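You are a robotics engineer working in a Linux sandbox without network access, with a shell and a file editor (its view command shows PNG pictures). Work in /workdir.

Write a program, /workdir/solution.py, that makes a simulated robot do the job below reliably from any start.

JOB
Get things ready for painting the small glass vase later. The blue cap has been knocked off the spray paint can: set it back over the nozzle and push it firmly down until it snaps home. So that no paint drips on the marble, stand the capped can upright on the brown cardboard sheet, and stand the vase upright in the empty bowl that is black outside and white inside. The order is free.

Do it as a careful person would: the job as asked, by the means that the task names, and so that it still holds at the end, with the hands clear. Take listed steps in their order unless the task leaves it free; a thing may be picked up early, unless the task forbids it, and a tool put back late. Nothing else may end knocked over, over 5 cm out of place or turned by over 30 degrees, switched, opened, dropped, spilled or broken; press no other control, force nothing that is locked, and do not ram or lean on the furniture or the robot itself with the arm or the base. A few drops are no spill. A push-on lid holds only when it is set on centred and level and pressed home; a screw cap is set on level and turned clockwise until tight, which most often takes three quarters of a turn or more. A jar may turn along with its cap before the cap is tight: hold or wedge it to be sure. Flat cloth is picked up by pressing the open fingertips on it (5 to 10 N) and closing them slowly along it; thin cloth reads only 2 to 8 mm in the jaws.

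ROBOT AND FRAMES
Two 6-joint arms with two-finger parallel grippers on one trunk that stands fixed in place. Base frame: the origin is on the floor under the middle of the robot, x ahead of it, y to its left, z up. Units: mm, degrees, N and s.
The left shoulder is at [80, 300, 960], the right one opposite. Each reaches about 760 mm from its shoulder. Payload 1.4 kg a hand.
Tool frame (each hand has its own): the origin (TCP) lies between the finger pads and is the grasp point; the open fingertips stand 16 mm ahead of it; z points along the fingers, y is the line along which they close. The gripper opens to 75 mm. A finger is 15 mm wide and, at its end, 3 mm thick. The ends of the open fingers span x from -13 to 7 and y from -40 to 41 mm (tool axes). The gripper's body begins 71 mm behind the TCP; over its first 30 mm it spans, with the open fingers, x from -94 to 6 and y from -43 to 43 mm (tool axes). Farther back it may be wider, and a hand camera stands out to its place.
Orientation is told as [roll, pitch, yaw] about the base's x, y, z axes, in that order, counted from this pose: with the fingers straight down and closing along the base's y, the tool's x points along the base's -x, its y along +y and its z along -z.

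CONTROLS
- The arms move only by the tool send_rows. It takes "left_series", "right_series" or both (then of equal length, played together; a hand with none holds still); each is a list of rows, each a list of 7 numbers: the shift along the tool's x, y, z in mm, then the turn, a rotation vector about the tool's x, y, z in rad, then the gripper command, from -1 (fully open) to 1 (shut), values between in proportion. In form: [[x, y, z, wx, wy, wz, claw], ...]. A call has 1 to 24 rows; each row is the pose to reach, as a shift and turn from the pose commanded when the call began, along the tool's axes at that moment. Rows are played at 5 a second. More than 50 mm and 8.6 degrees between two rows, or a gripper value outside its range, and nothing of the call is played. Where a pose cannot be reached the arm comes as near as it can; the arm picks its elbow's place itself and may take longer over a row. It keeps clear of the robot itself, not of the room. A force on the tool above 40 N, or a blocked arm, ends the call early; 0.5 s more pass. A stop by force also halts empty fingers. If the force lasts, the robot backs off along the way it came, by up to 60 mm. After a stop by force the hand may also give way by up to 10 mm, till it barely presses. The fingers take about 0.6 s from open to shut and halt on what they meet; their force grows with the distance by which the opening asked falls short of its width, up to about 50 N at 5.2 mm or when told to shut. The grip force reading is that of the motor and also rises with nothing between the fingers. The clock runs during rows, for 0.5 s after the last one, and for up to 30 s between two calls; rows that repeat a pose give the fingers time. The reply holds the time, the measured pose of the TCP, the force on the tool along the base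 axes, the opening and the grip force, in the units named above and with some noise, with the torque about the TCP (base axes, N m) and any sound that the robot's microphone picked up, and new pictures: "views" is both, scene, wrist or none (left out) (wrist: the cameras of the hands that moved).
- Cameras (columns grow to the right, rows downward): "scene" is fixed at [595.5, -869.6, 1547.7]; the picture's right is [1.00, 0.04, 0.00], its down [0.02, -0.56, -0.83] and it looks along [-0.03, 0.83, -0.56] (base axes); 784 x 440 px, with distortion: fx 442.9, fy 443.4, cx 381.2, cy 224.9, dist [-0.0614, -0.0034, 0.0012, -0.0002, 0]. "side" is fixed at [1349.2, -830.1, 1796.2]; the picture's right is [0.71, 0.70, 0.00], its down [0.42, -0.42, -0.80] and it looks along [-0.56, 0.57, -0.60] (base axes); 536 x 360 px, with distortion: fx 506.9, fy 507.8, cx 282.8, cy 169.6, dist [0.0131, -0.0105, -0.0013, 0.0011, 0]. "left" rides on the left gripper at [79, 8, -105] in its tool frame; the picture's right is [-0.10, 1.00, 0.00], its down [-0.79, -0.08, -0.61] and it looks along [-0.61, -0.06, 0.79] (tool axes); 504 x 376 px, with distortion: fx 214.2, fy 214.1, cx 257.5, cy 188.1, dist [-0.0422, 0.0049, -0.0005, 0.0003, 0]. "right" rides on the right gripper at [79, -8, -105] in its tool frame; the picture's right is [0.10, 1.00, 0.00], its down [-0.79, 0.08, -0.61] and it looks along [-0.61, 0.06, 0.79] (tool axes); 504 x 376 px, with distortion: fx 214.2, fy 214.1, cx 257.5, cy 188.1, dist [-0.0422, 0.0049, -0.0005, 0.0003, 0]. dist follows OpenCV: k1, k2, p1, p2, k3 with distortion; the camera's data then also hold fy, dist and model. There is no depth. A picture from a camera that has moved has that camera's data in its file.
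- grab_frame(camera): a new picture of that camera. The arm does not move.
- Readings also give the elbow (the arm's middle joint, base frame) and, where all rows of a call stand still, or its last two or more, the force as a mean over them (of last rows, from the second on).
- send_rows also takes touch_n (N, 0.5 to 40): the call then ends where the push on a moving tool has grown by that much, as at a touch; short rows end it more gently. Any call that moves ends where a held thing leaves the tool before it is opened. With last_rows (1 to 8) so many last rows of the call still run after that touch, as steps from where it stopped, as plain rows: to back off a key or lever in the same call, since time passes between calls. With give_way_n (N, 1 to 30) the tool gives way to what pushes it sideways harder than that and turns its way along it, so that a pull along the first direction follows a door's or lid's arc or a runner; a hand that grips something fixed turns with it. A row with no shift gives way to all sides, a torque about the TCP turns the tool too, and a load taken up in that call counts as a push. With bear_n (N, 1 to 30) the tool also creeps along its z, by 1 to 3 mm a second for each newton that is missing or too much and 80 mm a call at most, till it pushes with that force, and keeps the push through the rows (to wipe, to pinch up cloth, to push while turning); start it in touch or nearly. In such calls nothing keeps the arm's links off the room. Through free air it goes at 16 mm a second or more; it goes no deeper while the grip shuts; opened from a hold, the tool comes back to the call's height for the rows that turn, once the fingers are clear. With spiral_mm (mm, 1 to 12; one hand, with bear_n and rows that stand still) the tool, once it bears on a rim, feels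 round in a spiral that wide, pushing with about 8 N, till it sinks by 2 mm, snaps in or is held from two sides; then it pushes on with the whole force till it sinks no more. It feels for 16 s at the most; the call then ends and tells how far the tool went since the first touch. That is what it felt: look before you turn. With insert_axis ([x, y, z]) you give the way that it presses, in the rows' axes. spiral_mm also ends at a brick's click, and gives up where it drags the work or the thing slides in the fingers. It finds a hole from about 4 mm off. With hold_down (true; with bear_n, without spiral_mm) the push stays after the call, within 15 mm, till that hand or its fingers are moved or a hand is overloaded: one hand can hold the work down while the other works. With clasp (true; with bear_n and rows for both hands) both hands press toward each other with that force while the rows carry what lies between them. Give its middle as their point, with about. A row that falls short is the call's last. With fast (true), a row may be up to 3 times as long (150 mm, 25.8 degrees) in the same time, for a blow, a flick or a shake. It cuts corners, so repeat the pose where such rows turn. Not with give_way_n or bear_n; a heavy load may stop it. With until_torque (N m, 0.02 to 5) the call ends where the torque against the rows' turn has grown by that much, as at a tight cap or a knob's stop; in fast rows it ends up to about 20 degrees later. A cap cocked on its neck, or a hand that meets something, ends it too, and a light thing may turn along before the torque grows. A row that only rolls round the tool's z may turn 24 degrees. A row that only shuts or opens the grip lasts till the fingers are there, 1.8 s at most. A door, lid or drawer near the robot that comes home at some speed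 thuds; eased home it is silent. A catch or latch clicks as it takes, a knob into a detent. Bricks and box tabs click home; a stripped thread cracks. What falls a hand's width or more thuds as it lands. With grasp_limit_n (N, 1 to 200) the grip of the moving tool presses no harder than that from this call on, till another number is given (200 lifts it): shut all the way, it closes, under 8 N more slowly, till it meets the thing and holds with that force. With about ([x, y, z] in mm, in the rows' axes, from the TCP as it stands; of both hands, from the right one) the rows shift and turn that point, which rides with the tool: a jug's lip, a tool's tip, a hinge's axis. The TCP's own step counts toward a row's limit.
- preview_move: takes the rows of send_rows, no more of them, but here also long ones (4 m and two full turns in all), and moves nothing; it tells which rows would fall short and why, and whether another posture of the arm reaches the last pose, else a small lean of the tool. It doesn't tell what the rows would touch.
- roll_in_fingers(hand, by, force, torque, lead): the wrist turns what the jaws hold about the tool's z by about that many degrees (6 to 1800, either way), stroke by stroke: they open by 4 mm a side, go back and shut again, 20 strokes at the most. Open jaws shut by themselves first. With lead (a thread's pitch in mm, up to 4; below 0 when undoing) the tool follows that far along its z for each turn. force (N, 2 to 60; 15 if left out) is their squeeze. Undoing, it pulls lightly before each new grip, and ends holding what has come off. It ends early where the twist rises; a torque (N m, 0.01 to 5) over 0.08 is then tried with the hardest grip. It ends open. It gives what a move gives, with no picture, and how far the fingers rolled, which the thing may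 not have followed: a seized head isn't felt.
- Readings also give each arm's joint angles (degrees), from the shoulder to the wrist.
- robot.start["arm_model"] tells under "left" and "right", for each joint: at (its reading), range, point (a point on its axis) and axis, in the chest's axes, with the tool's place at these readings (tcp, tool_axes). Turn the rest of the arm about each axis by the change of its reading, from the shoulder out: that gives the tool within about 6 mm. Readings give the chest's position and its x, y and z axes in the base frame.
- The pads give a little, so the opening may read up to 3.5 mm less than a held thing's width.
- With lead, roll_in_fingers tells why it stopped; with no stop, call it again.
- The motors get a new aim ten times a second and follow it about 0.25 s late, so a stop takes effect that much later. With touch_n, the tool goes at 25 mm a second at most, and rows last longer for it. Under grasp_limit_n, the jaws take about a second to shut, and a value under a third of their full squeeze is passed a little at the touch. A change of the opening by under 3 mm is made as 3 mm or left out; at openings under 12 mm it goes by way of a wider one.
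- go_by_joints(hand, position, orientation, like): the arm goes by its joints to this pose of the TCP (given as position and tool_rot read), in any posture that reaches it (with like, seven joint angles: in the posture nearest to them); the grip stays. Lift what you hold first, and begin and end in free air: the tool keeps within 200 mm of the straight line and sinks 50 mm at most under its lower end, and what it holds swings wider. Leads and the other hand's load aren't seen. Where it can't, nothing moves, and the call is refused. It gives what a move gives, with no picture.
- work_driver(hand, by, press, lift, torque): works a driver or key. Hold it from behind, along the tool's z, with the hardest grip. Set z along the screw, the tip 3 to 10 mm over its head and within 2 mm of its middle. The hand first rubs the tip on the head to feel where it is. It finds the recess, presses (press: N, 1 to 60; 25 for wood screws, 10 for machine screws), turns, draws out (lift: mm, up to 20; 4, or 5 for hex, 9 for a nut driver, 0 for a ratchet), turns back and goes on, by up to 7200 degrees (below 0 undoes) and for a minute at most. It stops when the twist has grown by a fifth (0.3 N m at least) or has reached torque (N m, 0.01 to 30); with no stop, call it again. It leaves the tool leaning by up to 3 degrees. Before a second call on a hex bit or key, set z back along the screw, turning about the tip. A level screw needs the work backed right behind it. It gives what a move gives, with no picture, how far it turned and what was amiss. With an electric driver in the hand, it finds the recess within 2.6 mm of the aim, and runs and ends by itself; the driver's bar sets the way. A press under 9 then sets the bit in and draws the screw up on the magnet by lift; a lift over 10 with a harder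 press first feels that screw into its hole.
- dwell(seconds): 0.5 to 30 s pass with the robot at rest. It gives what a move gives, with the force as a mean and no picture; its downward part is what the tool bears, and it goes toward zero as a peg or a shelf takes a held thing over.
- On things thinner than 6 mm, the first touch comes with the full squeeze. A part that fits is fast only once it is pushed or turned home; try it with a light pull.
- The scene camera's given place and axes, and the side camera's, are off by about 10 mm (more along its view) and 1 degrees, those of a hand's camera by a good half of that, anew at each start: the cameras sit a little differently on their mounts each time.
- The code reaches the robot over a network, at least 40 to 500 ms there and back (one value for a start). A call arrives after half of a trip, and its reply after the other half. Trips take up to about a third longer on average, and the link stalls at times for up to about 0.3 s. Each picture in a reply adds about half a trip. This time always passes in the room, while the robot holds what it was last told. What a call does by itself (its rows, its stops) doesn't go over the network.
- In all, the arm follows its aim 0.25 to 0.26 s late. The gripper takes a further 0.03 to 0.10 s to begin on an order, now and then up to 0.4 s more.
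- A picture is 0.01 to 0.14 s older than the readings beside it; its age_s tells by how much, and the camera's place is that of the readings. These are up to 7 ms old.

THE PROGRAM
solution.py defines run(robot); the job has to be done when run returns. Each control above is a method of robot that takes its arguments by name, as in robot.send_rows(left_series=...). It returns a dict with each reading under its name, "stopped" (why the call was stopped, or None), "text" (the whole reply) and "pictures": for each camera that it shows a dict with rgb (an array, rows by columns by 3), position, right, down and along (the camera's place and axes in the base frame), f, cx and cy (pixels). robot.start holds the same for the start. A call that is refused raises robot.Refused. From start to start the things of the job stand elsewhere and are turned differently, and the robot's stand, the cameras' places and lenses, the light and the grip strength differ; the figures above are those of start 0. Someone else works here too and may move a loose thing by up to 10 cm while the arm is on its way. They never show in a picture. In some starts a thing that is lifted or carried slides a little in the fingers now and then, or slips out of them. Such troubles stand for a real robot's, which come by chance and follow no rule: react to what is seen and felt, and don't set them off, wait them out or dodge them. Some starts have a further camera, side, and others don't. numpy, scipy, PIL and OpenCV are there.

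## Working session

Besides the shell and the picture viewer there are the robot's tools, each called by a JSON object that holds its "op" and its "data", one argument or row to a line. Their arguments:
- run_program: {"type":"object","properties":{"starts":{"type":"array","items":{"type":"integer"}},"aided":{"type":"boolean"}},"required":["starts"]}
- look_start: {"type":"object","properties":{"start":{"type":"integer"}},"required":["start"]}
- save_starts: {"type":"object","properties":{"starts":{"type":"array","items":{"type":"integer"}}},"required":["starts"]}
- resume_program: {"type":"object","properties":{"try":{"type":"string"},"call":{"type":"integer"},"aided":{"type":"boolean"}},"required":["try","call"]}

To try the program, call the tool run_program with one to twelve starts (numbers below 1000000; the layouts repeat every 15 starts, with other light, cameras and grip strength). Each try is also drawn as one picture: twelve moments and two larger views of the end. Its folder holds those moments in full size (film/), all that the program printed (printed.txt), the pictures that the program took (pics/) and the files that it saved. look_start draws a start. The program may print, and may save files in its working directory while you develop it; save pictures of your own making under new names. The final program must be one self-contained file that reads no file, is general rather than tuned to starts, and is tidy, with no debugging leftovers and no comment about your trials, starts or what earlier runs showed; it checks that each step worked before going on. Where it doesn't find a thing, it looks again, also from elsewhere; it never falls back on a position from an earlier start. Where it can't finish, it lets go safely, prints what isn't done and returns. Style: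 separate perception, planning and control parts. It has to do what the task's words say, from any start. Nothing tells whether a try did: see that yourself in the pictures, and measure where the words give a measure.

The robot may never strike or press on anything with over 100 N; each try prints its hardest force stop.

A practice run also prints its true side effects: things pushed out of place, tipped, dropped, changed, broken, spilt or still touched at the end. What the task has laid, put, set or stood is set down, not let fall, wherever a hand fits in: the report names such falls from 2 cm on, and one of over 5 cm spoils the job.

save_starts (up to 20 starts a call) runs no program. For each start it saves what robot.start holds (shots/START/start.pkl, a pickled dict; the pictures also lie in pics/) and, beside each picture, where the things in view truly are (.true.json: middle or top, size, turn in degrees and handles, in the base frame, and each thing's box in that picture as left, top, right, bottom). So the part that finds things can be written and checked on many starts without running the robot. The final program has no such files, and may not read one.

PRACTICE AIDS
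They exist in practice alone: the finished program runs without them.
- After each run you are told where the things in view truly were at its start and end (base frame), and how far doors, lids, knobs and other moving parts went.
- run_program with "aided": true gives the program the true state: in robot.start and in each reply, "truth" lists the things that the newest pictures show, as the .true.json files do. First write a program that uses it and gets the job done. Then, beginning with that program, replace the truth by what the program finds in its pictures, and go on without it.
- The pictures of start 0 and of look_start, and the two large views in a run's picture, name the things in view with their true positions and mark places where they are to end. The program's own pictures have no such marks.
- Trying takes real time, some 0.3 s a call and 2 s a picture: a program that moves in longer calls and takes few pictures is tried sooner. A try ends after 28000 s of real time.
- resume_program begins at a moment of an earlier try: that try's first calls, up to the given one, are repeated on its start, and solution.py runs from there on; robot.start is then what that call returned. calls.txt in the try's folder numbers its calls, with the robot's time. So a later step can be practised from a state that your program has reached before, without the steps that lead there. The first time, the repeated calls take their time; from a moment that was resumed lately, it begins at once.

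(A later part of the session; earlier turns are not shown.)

```bash
cd /workdir/dev; cat p2_cal.py p2_scene.py p3_plan.py
```

```text
Sighting = namedtuple("Sighting", "view thing fit")
Calibration = namedtuple("Calibration", "errors level places")

LANDMARKS = (CAN, CAP, BOWL)
ARM_DOUBT = np.array([0.6, 0.6, 0.6, 2.5, 2.5, 2.5, 12, 5, 4])  # joints (degrees), base (mm)
FIXED_DOUBT = np.array([10, 10, 10, 1, 1, 1.0])  # a fixed camera's place (mm) and axes (degrees)


def camera_pose(view, errors, mounts):
    """The true pose of the camera that took a view, given the errors of arms and fixed cameras."""
    error = errors[view.camera]
    if view.camera in HANDS:
        return compose(LINKAGE[view.camera].true_pose(view.read, error), mounts[view.camera])
    return Pose(view.stated.p + error[:3], turn(np.radians(error[3:])) @ view.stated.R)


def agreeing(sightings):
    """Of the sightings of one thing, the best supported group that puts it in about one place."""
    groups = [[b for b in sightings if gap(a.fit.pose.p, b.fit.pose.p) < 70] for a in sightings]
    return max(groups, key=lambda group: sum(s.fit.support ** 3 for s in group), default=[])


def calibrate(sightings, cameras, mounts):
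    """Find the errors of arms and cameras that make all views agree on where the landmarks stand."""
    doubts = [ARM_DOUBT if camera in HANDS else FIXED_DOUBT for camera in cameras]
    cuts = np.cumsum([len(d) for d in doubts] + [1])
    groups = {thing: agreeing([s for s in sightings if s.thing is thing]) for thing in LANDMARKS}
    things = [thing for thing in groups if groups[thing]]
    kept = [s for thing in things for s in groups[thing]]
    first = np.r_[np.zeros(cuts[-2]), COUNTER_HEIGHT,
                  np.ravel([np.median([s.fit.pose.p[:2] for s in groups[t]], axis=0) for t in things])]
    doubt = np.concatenate(doubts + [[5], np.full(2 * len(things), 300)])

    def unpack(x):
        *errors, (level,), places = np.split(x, cuts)
        return Calibration(dict(zip(cameras, errors)), level,
                           {t: np.r_[xy, level] for t, xy in zip(things, places.reshape(-1, 2))})

    def misses(x):
        errors, _, places = unpack(x)
        poses = {id(s.view): s.view for s in kept}
        poses = {key: camera_pose(view, errors, mounts) for key, view in poses.items()}
        return [((view.project(fit.points + places[thing], poses[id(view)]) - fit.pixels)
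                 * fit.normals).sum(-1) for view, thing, fit in kept]

    def residuals(x):
        return np.concatenate([m * 7 / np.sqrt(len(m)) for m in misses(x)] + [(x - first) / doubt])

    x = first
    while kept:
        x = least_squares(residuals, x, loss="soft_l1", x_scale=doubt.clip(0, 10), ftol=1e-4).x
        spread = [np.sqrt((m ** 2).mean()) for m in misses(x)]
        if max(spread) < 1.2:
            break
        del kept[int(np.argmax(spread))]
    return unpack(x), kept


class Scene:
    """What is known of the room: the errors of arms and cameras, and where the things stand."""

    AREA = (330, -600), (880, 450)

    def __init__(self, link):
        self.link = link
        self.fixed = [camera for camera in link.readings["pictures"] if camera not in HANDS]
        self.errors = {camera: np.zeros(9 if camera in HANDS else 6) for camera in (*HANDS, *self.fixed)}
        self.mounts, self.poses, self.level = {}, {}, COUNTER_HEIGHT

    def view(self, camera):
        view = self.link.view(camera)
        view.pose = camera_pose(view, self.errors, self.mounts)
        if camera in HANDS:
            view.gripper = gripper_mask(view, camera, self.mounts[camera], self.link.opening(camera))
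        return view

    def learn_mount(self, hand):
        """Find how a hand's camera sits; tells whether the fingers showed well enough."""
        view = self.link.view(hand)
        mount = find_mount(view, hand, self.link.opening(hand))
        self.mounts[hand] = mount or relative(view.read, view.stated)
        return mount is not None

    def calibrate(self, views):
        sightings = [Sighting(view, thing, fit) for view in views for thing in LANDMARKS
                     if (fit := find_coloured(view, thing, *self.AREA, COUNTER_HEIGHT,
                                              5 if view.camera in HANDS else 1.5))]
        (errors, self.level, places), _ = calibrate(sightings, list(self.errors), self.mounts)
        self.errors.update(errors)
        self.poses = {thing: standing(*place) for thing, place in places.items()}
        for view in views:
            view.pose = camera_pose(view, self.errors, self.mounts)

    def search(self, thing, views):
        """Look for a thing all over the counter; tells whether it was found."""
        if thing is SHEET:
            pose = find_sheet(views, *self.AREA, self.level)
        elif thing is VASE:
            found = find_glass(views, *self.AREA, self.level, self.others(VASE))
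            pose = standing(*found[0][1]) if found and found[0][0] > 0.25 else None
        else:
            group = agreeing([Sighting(view, thing, fit) for view in views
                              if (fit := find_coloured(view, thing, *self.AREA, self.level, 1))])
            pose = standing(*np.median([s.fit.pose.p for s in group], axis=0)) if group else None
        self.poses.pop(thing, None)
        if pose:
            self.poses[thing] = pose
        return pose is not None

    def spot(self, thing, view, within=130):
        """Find a thing again near its last place; gives how far it has moved, or None."""
        last = self.poses[thing].p
        area = last[:2] - within, last[:2] + within, last[2]
        if thing is SHEET:
            pose = find_sheet([view], *area)
        else:
            fit = fit_glass(view, *area, self.others(VASE)) if thing is VASE else find_coloured(view, thing, *area, 0.7)
            pose = fit and upright(fit.pose, thing.height / 2)
        if not pose:
            return None
        self.poses[thing] = pose
        return gap(pose.p, last)

    def others(self, *things):
        """The things that stand up from the counter, apart from the named ones."""
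        return {thing: pose.p for thing, pose in self.poses.items() if thing not in (SHEET, *things)}

    def in_hand(self, thing, view, expected, height):
        """The pose of a held thing, which may have slid from the expected one, or None."""
        shapes = [thing.fine]
        if thing is CAP:
            shapes.append(Pinched(CAP.fine, (self.link.opening(view.camera) + 0.8) / (2 * CAP.radius - 2)))
        fits = [fit_pose(view, shape, expected, 8, 5, height * UP, (5, 4, 3, 2, 1.5, 1, 0.7, 0.7),
                         start=shifted(expected, -slid * UP)) for shape in shapes for slid in (0, 8, 16)]
        best = max(filter(None, fits), key=lambda fit: fit.support, default=None)
        return best.pose if best and best.support > 0.5 else None

    def cap_on_can(self, view):
        """Whether the picture shows the cap sitting level and centred on the can."""
        if self.spot(CAN, view, 40) is None:
            return False
        seat = shifted(self.poses[CAN], CAP_SEAT * UP)
        fit = fit_pose(view, CAP.fine, seat, 5, 5, 23 * UP, (5, 4, 3, 2, 1.5, 1, 0.7, 0.7))
        if not fit or fit.support < 0.6:
            return False
        self.poses[CAP] = fit.pose
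        return gap(fit.pose.p, seat.p) < 5 and abs(fit.pose.p[2] - seat.p[2]) < 3.5 and lean(fit.pose) < 5


# ======================================================================================
# Planning: which hand, from where, and by which route
# ======================================================================================

Grip = namedtuple("Grip", "height pitches force openings weight run_in")
Way = namedtuple("Way", "hand pitch azimuth")

GRIP_DEPTH = 6  # the grasp point goes this far past a thing's axis
GRIPS = {  # run_in: stops of the approach, as distances behind and above the grasp
    CAN: Grip(112, (65, 70, 60, 75, 80), 30, (60, 70), 4.0, ((190, 70), (145, 35), (100, 10), (55, 0), (0, 0))),
    CAP: Grip(33, (50, 46, 54, 58), 5, (48, 67), 0.1, ((170, 130), (130, 90), (90, 50), (55, 15), (0, 0))),
    VASE: Grip(89, (65, 70, 60, 75, 80), 15, (22, 36), 1.5, ((190, 90), (145, 55), (100, 25), (55, 5), (0, 0))),
}
CARRY_HEIGHT = 28  # of a carried thing's foot over what it passes
NOZZLE_CLEARANCE = CAN.height + 14 - CAP_SEAT  # of the cap over its seat, to pass over the nozzle
FINGERTIP = np.array([7.0, 0.0, 15.0])  # the edge that presses the cap, in the tool frame
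HARDEST_PRESS = 40


def box(*spans):
    return np.stack(np.meshgrid(*(np.linspace(*span) for span in spans)), -1).reshape(-1, 3)


HAND_HULL = np.concatenate([
    [(x, side * y, z) for side in (-1, 1) for x, y, z in
     ((7, 40, 15), (-6, 40, 13), (7, 45, -13), (-37, 40, -23), (7, 54, -35), (7, 63, -60), (-20, 63, -60))],
    box((-94, 6, 5), (-43, 43, 4), (-71, -101, 2)),
    box((-80, -8, 3), (-36, 36, 3), (-130, -190, 3)),
    box((68, 100, 2), (-30, 30, 3), (-121, -121, 1)),
    box((30, 85, 3), (-30, 30, 3), (-95, -95, 1)),
])


def hull_of(thing, held):
    """Points on a held thing's outside, in the tool frame."""
    rings = [thing.radius * heading(a) + z * UP for a in range(0, 360, 45) for z in (0, thing.height / 2)]
    return np.array(rings) @ held.R.T + held.p


def clearance(pose, hull, others):
    """The least distance between a hull and the things that stand about."""
    points = (hull @ pose.R.T + pose.p).T
    least = np.inf
    for thing, place in others.items():
        out = np.array([gap(points, place) - thing.radius, points[2] - place[2] - thing.height])
        least = min(least, (np.hypot(*out.clip(0)) + out.max(0).clip(max=0)).min())
    return least


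def merit(hand, poses, hull, others):
    """Above 0 where all poses are in reach and touch nothing; 20 where they are so with ease."""
    slack = min(LINKAGE[hand].slack(pose) for pose in poses)
    return min(20, 1.5 * (slack - 3), *(clearance(pose, hull, others) - 4 for pose in poses))


def bearing(hand, place):
    return azimuth_of(place - LINKAGE[hand].base)


def polar(hand, radius, inward, height, pitch):
    """A pose by its distance from the shoulder and its angle towards the other arm's side."""
    azimuth = -inward if hand == "left" else inward
    return Pose(LINKAGE[hand].base * [1, 1, 0] + radius * heading(azimuth) + height * UP,
                tool_axes(azimuth, pitch))


def perch(hand, towards=None):
    """A pose above everything on the counter, facing a place or else straight ahead."""
    azimuth = 0 if towards is None else np.clip(bearing(hand, towards), -45, 45)
    return polar(hand, 300, -azimuth if hand == "left" else azimuth, 1170, 50)


def pose_at(way, point, back=0, up=0):
    """The hand's pose behind and above a point; it rises where it cannot come farther back."""
    room = max(0, gap(point, LINKAGE[way.hand].base) - 255)
    return Pose(point - min(back, room) * heading(way.azimuth) + (up + max(0, back - room) / 2) * UP,
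                tool_axes(way.azimuth, way.pitch))


def grasp_pose(way, thing, place, back=0, up=0):
    return pose_at(way, place + GRIPS[thing].height * UP + GRIP_DEPTH * heading(way.azimuth), back, up)


def best_way(hand, pitch, thing, place, stops, others):
    """The best direction from which to hold a thing at a place, with its merit."""
    ways = {swing: Way(hand, pitch, bearing(hand, place) + swing) for swing in (0, -12, 12, -24, 24, -36, 36)}
    return max(((merit(hand, [grasp_pose(way, thing, place, *stop) for stop in stops], HAND_HULL, others)
                 - 0.15 * abs(swing), way) for swing, way in ways.items()), key=lambda item: item[0])


def setting_stops(above):
    return (0, above), (0, 0), (80, 10)


def plan_grasp(thing, source, target, above, others):
    """The way to take a thing so that it can be lowered from `above` onto a target, or None."""
    grip, options = GRIPS[thing], []
    for hand in HANDS:
        for rank, pitch in enumerate(grip.pitches):
            taking, way = best_way(hand, pitch, thing, source, (*grip.run_in, (0, CARRY_HEIGHT)), others)
            setting, _ = best_way(hand, pitch, thing, target, setting_stops(above), others)
            if min(taking, setting) > 0:
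                far = gap(source, LINKAGE[hand].base) + gap(target, LINKAGE[hand].base)
                options.append((min(taking, setting) - 1.5 * rank - far / 100, way))
    return max(options, key=lambda item: item[0])[1] if options else None


def route(hand, start, goal, hull, others):
    """Poses that lead from start to goal, as low and as straight as the things about allow."""
    across = unit(np.cross(goal.p - start.p, UP))
    options = []
    for rise, aside in ((None, 0), (0, 0), (0, 70), (0, -70), (50, 0), (0, 130), (0, -130), (120, 0)):
        poses = [goal]
        if rise is not None:
            top = max(start.p[2], goal.p[2]) + rise
            first, last = (shifted(pose, (top - pose.p[2]) * UP) for pose in (start, goal))
            poses = [first, shifted(between(first, last, 0.5), aside * across), last, goal]
        samples = [between(a, b, t) for a, b in zip([start] + poses, poses) for t in np.linspace(0.1, 1, 10)]
        options.append((merit(hand, samples, hull, others) - len(options), poses))
    poses = max(options, key=lambda item: item[0])[1]
    return [b for a, b in zip([start] + poses, poses) if np.linalg.norm(b.p - a.p) > 3 or b is goal]


def plan_press(top, others):
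    """The steepest way of the nearer hand to press straight down on a point, or None."""
    hand = min(HANDS, key=lambda hand: gap(top, LINKAGE[hand].base))
    linkage = LINKAGE[hand]
    for pitch in range(46, 84, 3):
        way = Way(hand, pitch, bearing(hand, top))
        touch = press_pose(way, top)
        q = linkage.inverse(touch)
        pressing = linkage.forward(q - linkage.give(q, FINGERTIP, HARDEST_PRESS * UP))
        if linkage.slack(pressing) > 4 and merit(hand, [touch, shifted(touch, 25 * UP)], HAND_HULL, others) > 8:
            return way
    return None


def press_pose(way, top, back=0, up=0):
    return pose_at(way, top - tool_axes(way.azimuth, way.pitch) @ FINGERTIP, back, up)


def off_middle(sheet, place):
    """How far a place lies from the sheet's middle, as a share of the way to its edge."""
    return abs((place - sheet.p) @ sheet.R[:, :2] / (SHEET_SIZE[:2] / 2)).max(-1)


def capping_spot(sheet, others):
    """The place on the sheet, nearest its middle, where a hand can lower the cap onto the can."""
    spots = lattice(-SHEET_SIZE[:2] / 2 + 60, SHEET_SIZE[:2] / 2 - 60, 10, [SHEET_SIZE[2]]) @ sheet.R.T + sheet.p
    for spot in spots[np.argsort(off_middle(sheet, spots) + gap(spots.T, sheet.p) / 1000)]:
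        free = all(gap(spot, place) > thing.radius + 90 for thing, place in others.items())
        if free and can_be_capped(spot, 14):
            return spot
    return None


def can_be_capped(place, slack):
    over = place + (CAP_SEAT + NOZZLE_CLEARANCE) * UP
    return any(LINKAGE[hand].slack(grasp_pose(Way(hand, max(GRIPS[CAP].pitches), bearing(hand, place)), CAP, over))
               > slack for hand in HANDS)
```

```bash
cd /workdir/dev; cat p4_ctl.py p5_job.py; cat trace.py tv.py; cat dbg.py
```

```text
# ======================================================================================
# Control
# ======================================================================================

OPEN, SHUT = -1.0, 1.0
NO_LOAD = np.zeros(3), np.zeros(3)


class Setback(Exception):
    """A step did not go as planned; its text tells what was seen or felt."""


class Link:
    """The connection to the robot, with its newest readings and what its microphone has heard."""

    def __init__(self, robot):
        self.robot, self.readings, self.heard = robot, robot.start, []

    def call(self, name, **arguments):
        try:
            reply = getattr(self.robot, name)(**arguments)
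        except self.robot.Refused as refusal:
            raise Setback(f"{name} was refused: {refusal}") from None
        if "left_position" in reply:
            self.readings = reply
        self.heard += [line for line in reply["text"].splitlines() if line.startswith("heard")]
        return reply

    def read_pose(self, hand):
        axes = euler("xyz", self.readings[hand + "_tool_rot"]) @ FINGERS_DOWN
        return Pose(np.array(self.readings[hand + "_position"], float), axes)

    def opening(self, hand):
        return self.readings[hand + "_opening"]

    def view(self, camera):
        if camera in HANDS:
            self.call("dwell", seconds=0.5)
        picture = self.call("grab_frame", camera=camera)["pictures"][camera]
        return View(camera, picture, self.read_pose(camera) if camera in HANDS else None)


class Arm:
    """Moves one hand between true poses, making up for its error, its friction and its load.

    The joints are springs, so a force is made by commanding them past the pose that they hold.
    """

    FRICTION = np.array([0.25, 0.55, 0.65, 0.75, 0.3, 0.25])  # degrees by which a joint trails

    def __init__(self, link, hand, errors):
        self.link, self.hand, self.errors, self.linkage = link, hand, errors, LINKAGE[hand]
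        self.command, self.claw = link.read_pose(hand), OPEN
        self.adrift = False  # after a stop the commanded pose is only roughly known
        self.bias = np.zeros(6)
        self.load = NO_LOAD  # a point in the tool frame, and the force on it

    @property
    def pose(self):
        return self.linkage.true_pose(self.link.read_pose(self.hand), self.errors[self.hand])

    @property
    def joints(self):
        return self.linkage.inverse(self.link.read_pose(self.hand))

    def joints_for(self, pose):
        return self.linkage.inverse(self.linkage.reading_for(pose, self.errors[self.hand]))

    def give(self, q, point, force):
        return self.linkage.give(q + self.errors[self.hand][:6], point, force)

    def play(self, commands, **options):
        while np.linalg.norm(commands[0].p - self.command.p) > 45 or angle_between(commands[0], self.command) > 8:
            self.play([between(self.command, commands[0], 0.3)])
        steps = [relative(self.command, command) for command in commands]
        series = [[*map(float, step.p), *map(float, turn_of(step.R)), self.claw] for step in steps]
        reply = self.link.call("send_rows", **{self.hand + "_series": series}, **options)
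        self.command = commands[-1]
        if reply["stopped"] or "out of reach" in reply["text"]:
            self.command, self.adrift = self.link.read_pose(self.hand), True
            raise Setback(reply["stopped"] or f"the {self.hand} hand fell short of a pose")

    def move(self, target, speed=150):
        """One straight move with soft ends, at about `speed` mm/s."""
        here = self.pose
        seconds = max(np.linalg.norm(target.p - here.p) / speed, angle_between(here, target) / 24)
        count = max(1, int(np.ceil(5 * seconds)) + (seconds > 0.2))
        if count > 24:
            self.move(between(here, target, 0.5), speed)
            return self.move(target, speed)
        t = np.arange(1, count + 1) / count
        path = [self.joints] + [self.joints_for(between(here, target, share))
                                for share in t - 0.08 * np.sin(2 * np.pi * t)]
        lead, commands = np.zeros(6), []
        for before, q in zip(path, path[1:]):
            lead = np.clip(lead + 10 * (q - before), -1, 1)
            commands.append(self.linkage.forward(q + self.bias + lead * self.FRICTION - self.give(q, *self.load)))
        self.play(commands)

    def settle(self, target, speed=150, across=1.2, height=3.0):
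        """Move, then correct till the hand is within the tolerances (mm) and about a degree."""
        for _ in range(6):
            self.move(target, speed)
            miss = self.joints_for(target) - self.joints
            self.bias = np.clip(self.bias + 0.25 * miss.clip(-1, 1), -1.5, 1.5)
            here = self.pose
            if (gap(here.p, target.p) < across and abs(here.p[2] - target.p[2]) < height
                    and angle_between(here, target) < 1):
                break

    def lift(self, height, point, weight):
        """Raise a thing that hangs at `point` (tool frame), and learn its weight from the sag."""
        target = shifted(self.pose, height * UP)
        for _ in range(4):
            self.load = point, -weight * UP
            self.move(target, 40)
            per_newton = self.give(self.joints, point, -UP)
            extra = (self.joints - self.joints_for(target)) @ per_newton / (per_newton @ per_newton)
            if abs(extra) < 0.6:
                break
            weight = np.clip(weight + extra, 0, 7)

    def push(self, point, forces):
        """Hold the pose and bear down at `point` (tool frame) with each of the forces in turn."""
        q = self.joints
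        self.play([self.linkage.forward(q + self.bias - self.give(q, point, force * UP)) for force in forces])

    def grip(self, claw, force=200):
        self.claw = claw
        self.play([self.command] * 8, grasp_limit_n=force)

    def take_bearings(self):
        """In free air: command the pose outright, so that it is known again after a stop."""
        if self.adrift:
            angles = Rotation.from_matrix(self.command.R @ FINGERS_DOWN).as_euler("xyz", degrees=True)
            self.link.call("go_by_joints", hand=self.hand, position=self.command.p.tolist(),
                           orientation=angles.tolist())
            self.adrift, self.bias = False, np.zeros(6)


# ======================================================================================
# The job
# ======================================================================================

MOUNT_POSES = (310, 0, 1220, 72), (310, 20, 1230, 80), (310, -15, 1200, 62)
SURVEY_POSES = (330, 15, 1160, 55), (300, 35, 1170, 43), (250, 8, 1140, 32)
SECOND_LOOK_POSES = (360, 42, 1165, 52), (380, 22, 1165, 45), (330, -10, 1160, 45)


class Hand:
    """What one hand can do with its eye on the work: fetch a thing, carry it and set it down."""

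    def __init__(self, link, scene, name):
        self.link, self.scene, self.name = link, scene, name
        self.arm = Arm(link, name, scene.errors)
        self.thing = self.held = None  # what it holds, and that thing's pose in the tool frame

    def look(self):
        return self.scene.view(self.name)

    def rise(self):
        """From wherever it starts, come up in front of the counter and learn the camera's mount."""
        x, y, z = self.arm.pose.p
        self.arm.move(Pose(np.array([min(x, 330), y, max(z, 1010)]), tool_axes(0, 12)))
        self.arm.move(polar(self.name, 250, 0, 1140, 33))
        for pose in MOUNT_POSES:
            self.arm.move(polar(self.name, *pose))
            if self.scene.learn_mount(self.name):
                break

    def look_about(self, poses):
        views = []
        for pose in poses:
            self.arm.move(polar(self.name, *pose))
            views.append(self.look())
        return views

    def travel(self, goal, speed=150):
        hull = np.concatenate([HAND_HULL, hull_of(self.thing, self.held)]) if self.thing else HAND_HULL
        for pose in route(self.name, self.arm.pose, goal, hull, self.scene.others(self.thing)):
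            self.arm.move(pose, speed)

    def back_out(self, distance=85):
        here = self.arm.pose
        way = Way(self.name, 0, azimuth_of(here.R[:, 2]))
        self.arm.move(Pose(pose_at(way, here.p, distance, 10).p, here.R), 70)

    def park(self):
        here = self.arm.pose
        if here.p[2] < perch(self.name).p[2] - 15:
            self.travel(perch(self.name, here.p))
        self.arm.move(perch(self.name))
        self.arm.take_bearings()

    def watch(self, thing, limit=20):
        """Look again for a thing that the hand is making for."""
        moved = self.scene.spot(thing, self.look())
        if moved is None:
            del self.scene.poses[thing]
            raise Setback(f"the {thing.name} is not where it was")
        if moved > limit:
            raise Setback(f"the {thing.name} is {moved:.0f} mm from where it was")

    def fetch(self, thing, way):
        grip, poses = GRIPS[thing], self.scene.poses
        self.arm.move(perch(self.name, poses[thing].p))
        self.travel(grasp_pose(way, thing, poses[thing].p, *grip.run_in[0]))
        self.watch(thing, 30)
        for stop in grip.run_in[1:]:
            move = self.arm.settle if stop[0] < 80 else self.arm.move
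            move(grasp_pose(way, thing, poses[thing].p, *stop), 70)
            self.watch(thing)
        if gap(self.arm.pose.p, grasp_pose(way, thing, poses[thing].p).p) > 3:
            self.arm.settle(grasp_pose(way, thing, poses[thing].p), 40)
        self.arm.grip(SHUT, grip.force)
        held = relative(self.arm.pose, Pose(poses[thing].p, euler("z", way.azimuth)))
        self.thing, self.held = thing, Pose(held.p * [1, 0, 1], held.R)
        self.check_grip()
        self.arm.lift(CARRY_HEIGHT, self.held.p + self.held.R[:, 2] * 0.4 * thing.height, grip.weight)
        self.check_hold()

    def check_grip(self):
        low, high = GRIPS[self.thing].openings
        if not low < self.link.opening(self.name) < high:
            raise Setback(f"the jaws read {self.link.opening(self.name):.0f} mm, not the {self.thing.name}'s width")

    def check_hold(self):
        """Make sure that the thing is still held and see how it sits now; gives the picture."""
        view = self.look()
        self.check_grip()
        pose = self.scene.in_hand(self.thing, view, compose(self.arm.pose, self.held), GRIPS[self.thing].height)
        if pose:
            self.held = relative(self.arm.pose, pose)
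        return view

    def holding_at(self, way, place, back=0, up=0):
        """The hand's pose that has the held thing upright behind and above a place."""
        foot, axes = pose_at(way, place, back, up)
        axes = righting(axes @ self.held.R[:, 2]) @ axes
        return Pose(foot - axes @ self.held.p, axes)

    def way_to(self, place, above):
        pitch = np.degrees(np.arccos(-self.held.R[2, 2]))
        return best_way(self.name, pitch, self.thing, place, setting_stops(above), self.scene.others(self.thing))[1]

    def set_down(self, way, place):
        """Lower the thing till what is below bears it, then let go and back out."""
        point, force = self.arm.load
        for _ in range(5):
            self.arm.move(self.holding_at(way, place), 25)
            before = self.arm.pose.p[2]
            self.arm.push(point, np.linspace(force[2], 1.5, 7)[1:])
            sunk = before - self.arm.pose.p[2]
            if sunk < 6:
                break
            place = place - sunk * UP
        self.arm.push(point, [0])
        self.scene.poses[self.thing] = upright(compose(self.arm.pose, self.held), 0)
        self.release()
        self.back_out()

    def release(self):
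        self.thing, self.held, self.arm.load = None, None, NO_LOAD
        self.arm.grip(OPEN)


class Job:
    def __init__(self, robot):
        self.link = Link(robot)
        self.scene = Scene(self.link)
        self.hands = {name: Hand(self.link, self.scene, name) for name in HANDS}

    def look_about(self, poses):
        views = [view for hand in self.hands.values() for view in hand.look_about(poses)]
        return views + [self.scene.view(camera) for camera in self.scene.fixed]

    def survey(self):
        views = []
        for hand in self.hands.values():
            hand.rise()
        views = self.look_about(SURVEY_POSES)
        self.scene.calibrate(views)
        for thing in (SHEET, VASE):
            self.scene.search(thing, views)

    def place_of(self, thing):
        """Where a thing stands; if that is not known, it is looked for from several sides."""
        for poses in (SURVEY_POSES, SECOND_LOOK_POSES):
            if thing not in self.scene.poses:
                self.scene.search(thing, self.look_about(poses))
        if thing not in self.scene.poses:
            raise Setback(f"the {thing.name} is nowhere to be seen")
        return self.scene.poses[thing].p

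    def fetch(self, thing, target, above):
        way = plan_grasp(thing, self.place_of(thing), target, above, self.scene.others(thing))
        if not way:
            raise Setback(f"no hand can take the {thing.name} where it stands")
        hand = self.hands[way.hand]
        hand.fetch(thing, way)
        return hand

    def move_can(self, spot):
        hand = self.fetch(CAN, spot, CARRY_HEIGHT)
        way = hand.way_to(spot, CARRY_HEIGHT)
        hand.travel(hand.holding_at(way, spot, up=CARRY_HEIGHT), 90)
        hand.check_hold()
        hand.arm.settle(hand.holding_at(way, spot, up=15), 40, across=3)
        hand.set_down(way, spot)
        hand.watch(CAN)
        hand.park()

    def put_cap_on(self):
        def seat():
            return self.scene.poses[CAN].p + CAP_SEAT * UP

        hand = self.fetch(CAP, seat(), NOZZLE_CLEARANCE)
        way = hand.way_to(seat(), NOZZLE_CLEARANCE)
        hand.travel(hand.holding_at(way, seat(), 80, NOZZLE_CLEARANCE), 110)
        if self.scene.spot(CAN, hand.check_hold()) is None:
            raise Setback("the can is not where it was")
        hand.arm.settle(hand.holding_at(way, seat(), 45, NOZZLE_CLEARANCE), 50, across=3, height=2.5)
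        for up in (NOZZLE_CLEARANCE, 28, 14, 6):
            hand.arm.settle(hand.holding_at(way, seat(), up=up), 40, across=1.2 if up < 20 else 3)
            self.scene.spot(CAN, hand.check_hold(), 12)
        hand.set_down(way, seat())
        if not self.scene.cap_on_can(hand.look()):
            raise Setback("the cap does not sit level on the can")

    def press_cap(self):
        def top():
            return self.scene.poses[CAN].p + (CAP_SEAT + CAP.height) * UP

        way = plan_press(top(), self.scene.others(CAN, CAP))
        hand = self.hands[way.hand]
        hand.travel(press_pose(way, top(), 70, 20))
        hand.arm.grip(0.5)
        hand.watch(CAN)
        hand.arm.settle(press_pose(way, top(), up=12), 60, across=2)
        hand.watch(CAN)
        hand.arm.settle(press_pose(way, top(), up=5), 20, across=1.5)
        hand.arm.move(press_pose(way, top(), up=-1), 15)
        since = len(self.link.heard)
        for force in range(24, HARDEST_PRESS + 1, 4):
            hand.arm.push(FINGERTIP, np.r_[np.linspace(0, force, 11)[1:], [force] * 4, np.linspace(force, 1, 10)[1:]])
            print("pressed", force, self.link.heard[since:])
            if any("snap" in sound for sound in self.link.heard[since:]):
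                break
        hand.arm.move(press_pose(way, top(), up=20), 40)
        hand.back_out()
        hand.arm.grip(OPEN)
        print("seated", self.scene.cap_on_can(hand.look()))
        hand.park()

    def move_vase(self):
        def floor():
            return self.place_of(BOWL) + BOWL_FLOOR * UP

        above = BOWL.height - BOWL_FLOOR + 20
        hand = self.fetch(VASE, floor(), above)
        way = hand.way_to(floor(), above)
        hand.travel(hand.holding_at(way, floor(), 70, above), 90)
        self.scene.spot(BOWL, hand.check_hold())
        for up in (above, 20):
            hand.arm.settle(hand.holding_at(way, floor(), up=up), 50, across=2)
            self.scene.spot(BOWL, hand.check_hold(), 12)
        hand.set_down(way, floor())
        hand.look()
        hand.park()


def run(robot):
    job = Job(robot)
    job.survey()
    for step in (lambda: job.move_can(capping_spot(job.scene.poses[SHEET], job.scene.others(CAN))), job.put_cap_on, job.press_cap, job.move_vase):
        for _ in range(3):
            try:
                step()
                break
            except Setback as setback:
                print(setback)
                for hand in job.hands.values():
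                    if hand.arm.pose.p[2] < 1135 or hand.thing:
                        hand.release(); hand.back_out(); hand.park()
"""Development wrapper: runs main.run with recording and a trace."""
import sys; sys.path.insert(0,'/workdir/dev')
import main as M, pickle, time, numpy as np, functools
np.set_printoptions(precision=1,suppress=True,linewidth=200)
N={'can':'spray paint can','cap':'lid','bowl':'cereal bowl','vase':'bud vase','sheet':'scrap cardboard sheet'}
LOG=open('trace.txt','w'); VIEWS=[]; STATE={}
def log(*a): print(*a,file=LOG,flush=True)
class Rec:
    def __init__(s,robot):
        s.r=robot; s.start=robot.start; s.Refused=robot.Refused; s.n=0; s.t=0; s.truth={}; s.calls=[]; s.upd(robot.start)
    def upd(s,r):
        for t in r.get('truth',[]): s.truth[t['name']]=t
    def __getattr__(s,n):
        f=getattr(s.r,n)
        def g(**k):
            r=f(**k); s.upd(r); s.n+=1; s.t=r.get('time',s.t); s.calls.append((n,k,{a:b for a,b in r.items() if a!='pictures'}))
            if n=='grab_frame': STATE['pic']=r['pictures'][k['camera']]
            ex=[l for l in r['text'].split('\n') if not l.startswith(('time','left_','right_','chest','taken','stops so')) and 'allow a turn' not in l]
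            if ex: log('   >>',s.n,s.t,ex); print('>>',s.n,ex)
            return r
        return g
def tr(name):
    t=STATE['rec'].truth.get(N[name])
    return '' if not t or 'centre' not in t else f"true {t['centre'][:2]} foot {t.get('foot_top_z',[0])[0]} tilt {t.get('tilt')}"
def wrap(cls,name,after=None,before=None):
    f=getattr(cls,name)
    @functools.wraps(f)
    def g(*a,**k):
        if before: before(*a,**k)
        r=f(*a,**k)
        if after: after(r,*a,**k)
        return r
    setattr(cls,name,g)
def P(p): return None if p is None else f'{p.p} lean {p.R[:2,2]*57.3}'
def fmt(x): return x.name if isinstance(x,M.Thing) else f'{x.hand} p{x.pitch:.0f} a{x.azimuth:.0f}' if isinstance(x,M.Way) else '' if isinstance(x,(M.View,M.Pose,list)) else str(np.round(x,1)) if isinstance(x,(np.ndarray,float)) else str(x)[:20]
def sup(r,*a,**k): STATE['sup']=max(STATE.get('sup',0),r.support if r else 0)
def clr(*a,**k): STATE['sup']=0
wrap(M,'fit_pose',sup)
def kept(r,s,c):
    VIEWS.append(dict(n=STATE['rec'].n,camera=c,pic=STATE['pic'],pose=r.pose,read=r.read,mount=s.mounts.get(c),opening=s.link.opening(c) if c in M.HANDS else None,truth={k:STATE['rec'].truth.get(v) for k,v in N.items()},poses={t.name:p for t,p in s.poses.items()},level=s.level))
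wrap(M.Scene,'view',kept)
wrap(M.Scene,'spot',lambda r,s,t,*a,**k:log(f"    v{len(VIEWS)-1} spot",t.name,r if r is None else round(r,1),'sup %.2f'%STATE['sup'],s.poses[t].p if t in s.poses else None,tr(t.name)),clr)
wrap(M.Scene,'in_hand',lambda r,s,t,v,e,*a:log(f"    v{len(VIEWS)-1} in_hand",t.name,'sup %.2f'%STATE['sup'],P(r),r and r.p-e.p,'o',s.link.opening(v.camera),tr(t.name)),clr)
wrap(M.Scene,'search',lambda r,s,t,*a:log('  search',t.name,s.poses[t].p if t in s.poses else None,tr(t.name)))
wrap(M.Scene,'calibrate',lambda r,s,*a:log('  cal',round(s.level,1),{h:s.errors[h] for h in M.HANDS},[(t.name,p.p[:2],tr(t.name)[:22]) for t,p in s.poses.items()]))
wrap(M.Scene,'cap_on_can',lambda r,s,*a:log('    cap_on_can',r,P(s.poses.get(M.CAP)),tr('cap')))
wrap(M.Arm,'lift',lambda r,s,*a:log('    lifted w %.1f'%-s.load[1][2],'bias',s.bias))
def pushb(s,*a): STATE['z']=s.pose.p
wrap(M.Arm,'push',lambda r,s,p,f:log('    push %.1f'%max(f),s.pose.p-STATE['z']),pushb)
for cls in(M.Job,M.Hand):
    for n in [n for n in vars(cls) if not n.startswith('_') and callable(getattr(cls,n)) and n not in('look','holding_at','check_grip','check_hold','watch','place_of','way_to','look_about','travel','back_out','release')]:
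        wrap(cls,n,before=lambda s,*a,n=n,cls=cls,**k:log('' if cls is M.Job else '  ',n,getattr(s,'name',''),*map(fmt,a),f"[call {STATE['rec'].n} t {STATE['rec'].t} cpu {time.process_time():.0f}]"))
M.print=lambda *a:(log('PRINT',*a),print(*a))
def run(robot):
    rec=STATE['rec']=Rec(robot)
    try: M.run(rec)
    finally:
        pickle.dump(dict(views=VIEWS,calls=rec.calls),open('trace.pkl','wb')); log('END',*[f'{n}: {tr(n)};' for n in N],'cpu %.0f'%time.process_time())
from dbg import *
def load(run):
    import glob
    d=pickle.load(open(glob.glob(f'/workdir/runs/{run}*')[0]+'/trace.pkl','rb')); V=[]
    for r in d['views']:
        v=View(r['camera'],r['pic'],r['read']); v.pose=r['pose']; v.r=r
        if v.camera in HANDS: v.gripper=gripper_mask(v,v.camera,r['mount'],r['opening'])
        V.append(v)
    return V,d
def tpos(v,n):
    t=v.r['truth'][n]; return np.array([*t['centre'][:2],t['foot_top_z'][0]])
def crop(v,p,items,H=116,k=3,m=14,size=None):
    uv=v.project(np.array([p+[x,y,z] for x in(-36,36) for y in(-36,36) for z in(0,H)])); b=np.r_[uv.min(0)-m,uv.max(0)+m]
    im=overlay(v,items,k,b)
    if size: s=size/im.shape[0]; im=cv2.resize(im,None,fx=s,fy=s,interpolation=cv2.INTER_AREA if s<1 else cv2.INTER_CUBIC)[:size]
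    return im
def grid(rows):
    rows=[np.hstack([cv2.copyMakeBorder(i,0,max(j.shape[0] for j in r)-i.shape[0],0,3,cv2.BORDER_CONSTANT) for i in r]) for r in rows]; W=max(r.shape[1] for r in rows)
    return np.vstack([cv2.copyMakeBorder(r,0,3,0,W-r.shape[1],cv2.BORDER_CONSTANT) for r in rows])
import sys; sys.path.insert(0,'/workdir/dev')
import pickle,json,glob,time
from main import *
np.set_printoptions(precision=1,suppress=True,linewidth=160)
N={'can':'spray paint can','cap':'lid','bowl':'cereal bowl','vase':'bud vase','sheet':'scrap cardboard sheet'}
def readpose(d,h): return Pose(np.array(d[h+'_position']),euler('xyz',d[h+'_tool_rot'])@FINGERS_DOWN)
def overlay(view,items,k=3,box=None):
    """items: (shape,pose,fit or None)"""
    im=cv2.resize(view.rgb.astype(np.uint8),None,fx=k,fy=k,interpolation=cv2.INTER_CUBIC)
    for shape,pose,fit in items:
        L,_,_,seen=shape.outline((view.pose.p-pose.p)@pose.R)
        for u,v in view.project(L[seen]@pose.R.T+pose.p): cv2.circle(im,(int((u+.5)*k),int((v+.5)*k)),1,(255,0,0),-1)
        if fit:
            for u,v in view.project(fit.points@pose.R.T+pose.p): cv2.circle(im,(int((u+.5)*k),int((v+.5)*k)),1,(0,255,0),-1)
    if box is not None:
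        b=np.clip(np.array(box)*k,0,None).astype(int); im=im[b[1]:b[3],b[0]:b[2]]
    return np.ascontiguousarray((im[::-1,::-1] if view.camera in HANDS else im)[...,::-1])
```

```bash
cd /workdir; sed 's/np.float64//g; s/array//g' runs/015_start4/trace.txt | cut -c1-190; ls runs
```

```text
 survey  [call 0 t 0 cpu 1]
   rise left [call 0 t 0 cpu 1]
   rise right [call 5 t 7.6 cpu 1]
  cal 909.6 {'left': ([-0.3, -0.6,  0.3,  3.1, -0.9, -2.6,  6.7, -3.8, -0.8]), 'right': ([-0.8, -0.9,  1. ,  1.7, -0.7, -0.8,  3.5,  2.5,  0. ])} [('can', ([ 521.7, -157.8]), 'true [531.0, -
  search sheet [ 535.2 -347.1  906.8] true [545.0, -345.0] foot 910.0 tilt 0
  search vase [555.   72.  909.6] true [561.0, 76.0] foot 910.0 tilt 0
 move_can  [ 535.3 -347.2  910.3] [call 30 t 36.5 cpu 53]
 fetch  can [ 535.3 -347.2  910.3] 28 [call 30 t 36.5 cpu 53]
   fetch right can right p65 a17 [call 30 t 36.5 cpu 54]
    v8 spot can 3.2 sup 0.97 [ 524.2 -155.9  907.7] true [531.0, -155.0] foot 910.0 tilt 0
    v9 spot can 0.8 sup 0.94 [ 525.  -156.1  908. ] true [531.0, -155.0] foot 910.0 tilt 0
    v10 spot can 1.5 sup 0.95 [ 525.8 -157.4  909.2] true [531.0, -155.0] foot 910.0 tilt 0
    v11 spot can 0.6 sup 0.91 [ 525.9 -158.   910.1] true [531.0, -155.0] foot 910.0 tilt 0
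    v12 spot can 0.7 sup 0.74 [ 525.7 -158.7  910.6] true [531.0, -155.0] foot 910.0 tilt 0
    lifted w 4.0 bias [-0.  -0.   0.2 -0.3 -0.  -0. ]
    v13 in_hand can sup 0.74 [ 522.6 -158.3  934. ] lean [0.8 0.1] [-0.4  0.6  0.1] o 65.0 true [529.0, -156.0] foot 930.0 tilt 1
    v14 in_hand can sup 0.84 [ 538.6 -347.9  936.1] lean [-1.2  0.5] [ 1.  -0.2 -2.9] o 65.0 true [543.0, -344.0] foot 933.0 tilt 1
   set_down right right p65 a-6 [ 535.3 -347.2  910.3] [call 55 t 99.0 cpu 55]
    push 1.5 [-0.2 -0.3 -1.4]
    push 0.0 [ 0.1 -0.   0.5]
    v15 spot can 1.6 sup 0.90 [ 537.  -346.5  912.7] true [544.0, -345.0] foot 913.0 tilt 0
   park right [call 62 t 109.6 cpu 55]
 put_cap_on  [call 64 t 113.5 cpu 55]
 fetch  cap [ 537.  -346.5 1068.2] 50.5 [call 64 t 113.5 cpu 55]
   fetch right cap right p50 a35 [call 64 t 113.5 cpu 55]
    v16 spot cap 2.8 sup 1.00 [464.4 -23.9 909.1] true [470.0, -20.0] foot 910.0 tilt 0
    v17 spot cap 1.8 sup 1.00 [465.6 -22.5 909.4] true [470.0, -20.0] foot 910.0 tilt 0
    v18 spot cap 1.7 sup 0.99 [465.3 -20.8 910.4] true [470.0, -20.0] foot 910.0 tilt 0
    v19 spot cap 0.5 sup 1.00 [465.  -21.2 911.2] true [470.0, -20.0] foot 910.0 tilt 0
    v20 spot cap 2.4 sup 1.00 [466.1 -23.3 912.6] true [470.0, -20.0] foot 910.0 tilt 0
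    lifted w 0.8 bias [0.  0.  0.1 0.  0.1 0. ]
    v21 in_hand cap sup 0.81 [466.  -21.  941.2] lean [-1.8 -0.8] [-0.7 -2.  -1.6] o 57.0 true [470.0, -18.0] foot 937.0 tilt 2
    v22 in_hand cap sup 0.78 [ 457.  -338.5 1121.4] lean [-1.  -0.1] [-1.6  0.2 -1. ] o 59.8 true [464.0, -336.0] foot 1120.0 tilt 2
    v22 spot can 2.1 sup 0.94 [ 535.  -347.1  914.3] true [544.0, -345.0] foot 913.0 tilt 0
    v23 in_hand cap sup 0.82 [ 534.1 -346.2 1122. ] lean [ 0.2 -0.1] [-0.5  0.3 -0. ] o 59.8 true [543.0, -344.0] foot 1119.0 tilt 1
    v23 spot can None sup 0.00 [ 535.  -347.1  914.3] true [544.0, -345.0] foot 913.0 tilt 0
    v24 in_hand cap sup 1.00 [ 536.7 -347.8 1097.6] lean [-0.9  0.4] [0.7 0.7 0.3] o 63.4 true [544.0, -345.0] foot 1095.0 tilt 1
    v24 spot can 1.4 sup 0.93 [ 536.3 -347.5  915.5] true [544.0, -345.0] foot 913.0 tilt 0
    v25 in_hand cap sup 0.99 [ 536.8 -347.9 1085.8] lean [-0.2  0.1] [-0.1 -0.  -0.1] o 63.4 true [545.0, -345.0] foot 1084.0 tilt 0
    v25 spot can 0.5 sup 0.96 [ 535.8 -347.4  915.9] true [544.0, -345.0] foot 913.0 tilt 0
    v26 in_hand cap sup 1.00 [ 536.4 -346.7 1075.1] lean [0.2 0. ] [ 0.  0. -0.] o 63.4 true [544.0, -345.0] foot 1073.0 tilt 0
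    v26 spot can 0.8 sup 0.93 [ 535.9 -346.6  916.1] true [544.0, -345.0] foot 913.0 tilt 0
   set_down right right p49 a-6 [ 535.9 -346.6 1071.6] [call 107 t 167.4 cpu 57]
    push 1.5 [-0.1  1.3 -1.3]
    push 0.0 [ 0.1 -1.2  0.5]
    v27 spot can 0.9 sup 0.94 [ 535.  -346.2  914. ] true [544.0, -345.0] foot 913.0 tilt 0
    cap_on_can True [ 535.7 -346.5 1068.5] lean [0.3 0.3] true [544.0, -345.0] foot 1069.0 tilt 0
 press_cap  [call 114 t 178.0 cpu 58]
    v28 spot can 1.7 sup 0.94 [ 536.6 -346.8  913.3] true [544.0, -345.0] foot 913.0 tilt 0
    v29 spot can 1.2 sup 0.90 [ 536.3 -345.6  914.7] true [544.0, -345.0] foot 913.0 tilt 0
   >> 125 197.0 ['heard: snap']
    push 24.0 [-1.6  0.5 -1.8]
PRINT pressed 24 ['heard: snap']
    v30 spot can 1.8 sup 0.94 [ 534.9 -346.7  913.9] true [544.0, -345.0] foot 913.0 tilt 0
    cap_on_can True [ 534.2 -346.5 1067.9] lean [ 0.2 -0.4] true [544.0, -345.0] foot 1068.0 tilt 0
PRINT seated True
   park right [call 130 t 204.7 cpu 58]
 move_vase  [call 132 t 207.8 cpu 58]
 fetch  vase [542.  250.9 921.6] 76.0 [call 132 t 207.8 cpu 58]
   fetch left vase left p65 a-25 [call 132 t 207.8 cpu 58]
    v31 spot vase 86.4 sup 0.63 [587.9  -7.9 907.4] true [577.0, 4.0] foot 910.0 tilt 0
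PRINT the vase is 86 mm from where it was
   park left [call 138 t 218.3 cpu 59]
 move_vase  [call 140 t 222.3 cpu 59]
 fetch  vase [542.  250.9 921.6] 76.0 [call 140 t 222.3 cpu 59]
   fetch left vase left p65 a-30 [call 140 t 222.3 cpu 59]
    v32 spot vase 2.1 sup 0.63 [588.1  -5.8 907.5] true [577.0, 4.0] foot 910.0 tilt 0
    v33 spot vase 13.8 sup 0.58 [601.1 -10.3 907.4] true [577.0, 4.0] foot 910.0 tilt 0
    v34 spot vase 12.9 sup 0.58 [588.8  -6.5 908.8] true [577.0, 4.0] foot 910.0 tilt 0
    v35 spot vase 3.2 sup 0.57 [591.9  -5.4 908.9] true [577.0, 4.0] foot 910.0 tilt 0
    v36 spot vase None sup 0.50 [591.9  -5.4 908.9] true [577.0, 4.0] foot 910.0 tilt 0
PRINT the vase is not where it was
   park left [call 165 t 254.6 cpu 63]
 move_vase  [call 167 t 259.9 cpu 63]
 fetch  vase [542.  250.9 921.6] 76.0 [call 167 t 259.9 cpu 63]
  search vase [568.    1.  909.6] true [577.0, 4.0] foot 910.0 tilt 0
   fetch left vase left p65 a-30 [call 187 t 279.5 cpu 85]
    v45 spot vase 13.2 sup 0.74 [581.   -1.2 908.3] true [577.0, 4.0] foot 910.0 tilt 0
    v46 spot vase 16.2 sup 0.60 [593.5 -11.5 907.1] true [577.0, 4.0] foot 910.0 tilt 0
    v47 spot vase 11.1 sup 0.59 [583.3  -7.3 911.2] true [577.0, 4.0] foot 910.0 tilt 0
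    v48 spot vase 8.5 sup 0.72 [578.8  -0.1 914. ] true [577.0, 4.0] foot 910.0 tilt 0
    v49 spot vase 3.2 sup 0.54 [578.4   3.  915. ] true [577.0, 4.0] foot 910.0 tilt 0
    lifted w 1.5 bias [ 0.   0.2 -0.2  0.2  0.1  0. ]
    v50 in_hand vase sup 0.59 [576.3   3.3 943.9] lean [-0.4 -1.9] [-2.6  2.6  1.1] o 35.8 true [578.0, 3.0] foot 936.0 tilt 0
    v51 in_hand vase sup 0.61 [471.2 256.9 997.9] lean [0.3 0.7] [-1.7 -0.6 -0. ] o 35.8 true [475.0, 260.0] foot 995.0 tilt 2
    v51 spot bowl 2.1 sup 0.69 [543.9 252.  910.5] true [548.0, 254.0] foot 910.0 tilt 0
    v52 in_hand vase sup 0.61 [ 547.5  252.3 1000.6] lean [-1.4  0.4] [ 1.3 -0.3 -0. ] o 35.8 true [550.0, 254.0] foot 996.0 tilt 2
    v52 spot bowl 2.1 sup 0.71 [544.2 254.1 911.8] true [548.0, 254.0] foot 910.0 tilt 0
    v53 in_hand vase sup 0.51 [540.8 257.  944.5] lean [ 1.5 -1.1] [-5.4  2.2 -1.5] o 35.8 true [549.0, 256.0] foot 942.0 tilt 1
    v53 spot bowl 1.1 sup 0.87 [543.2 254.5 912.2] true [548.0, 254.0] foot 910.0 tilt 0
   set_down left left p66 a-6 [543.2 254.5 924.2] [call 222 t 351.2 cpu 89]
    push 1.5 [-3.8 -1.  -6. ]
    push 1.5 [-0.7  0.2 -1.1]
    push 0.0 [0.4 0.5 0.7]
   park left [call 231 t 365.1 cpu 89]
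END can: true [544.0, -345.0] foot 913.0 tilt 0; cap: true [544.0, -345.0] foot 1068.0 tilt 0; bowl: true [548.0, 254.0] foot 910.0 tilt 0; vase: true [555.0, 253.0] foot 918.0 tilt 0; sheet
002_start0
003_start10
003_start2
005_start12
005_start13
005_start14
006_start2
007_start2
008_start2
009_start2
010_start4
011_start4
012_start4
013_start4
014_start4
015_start4
```

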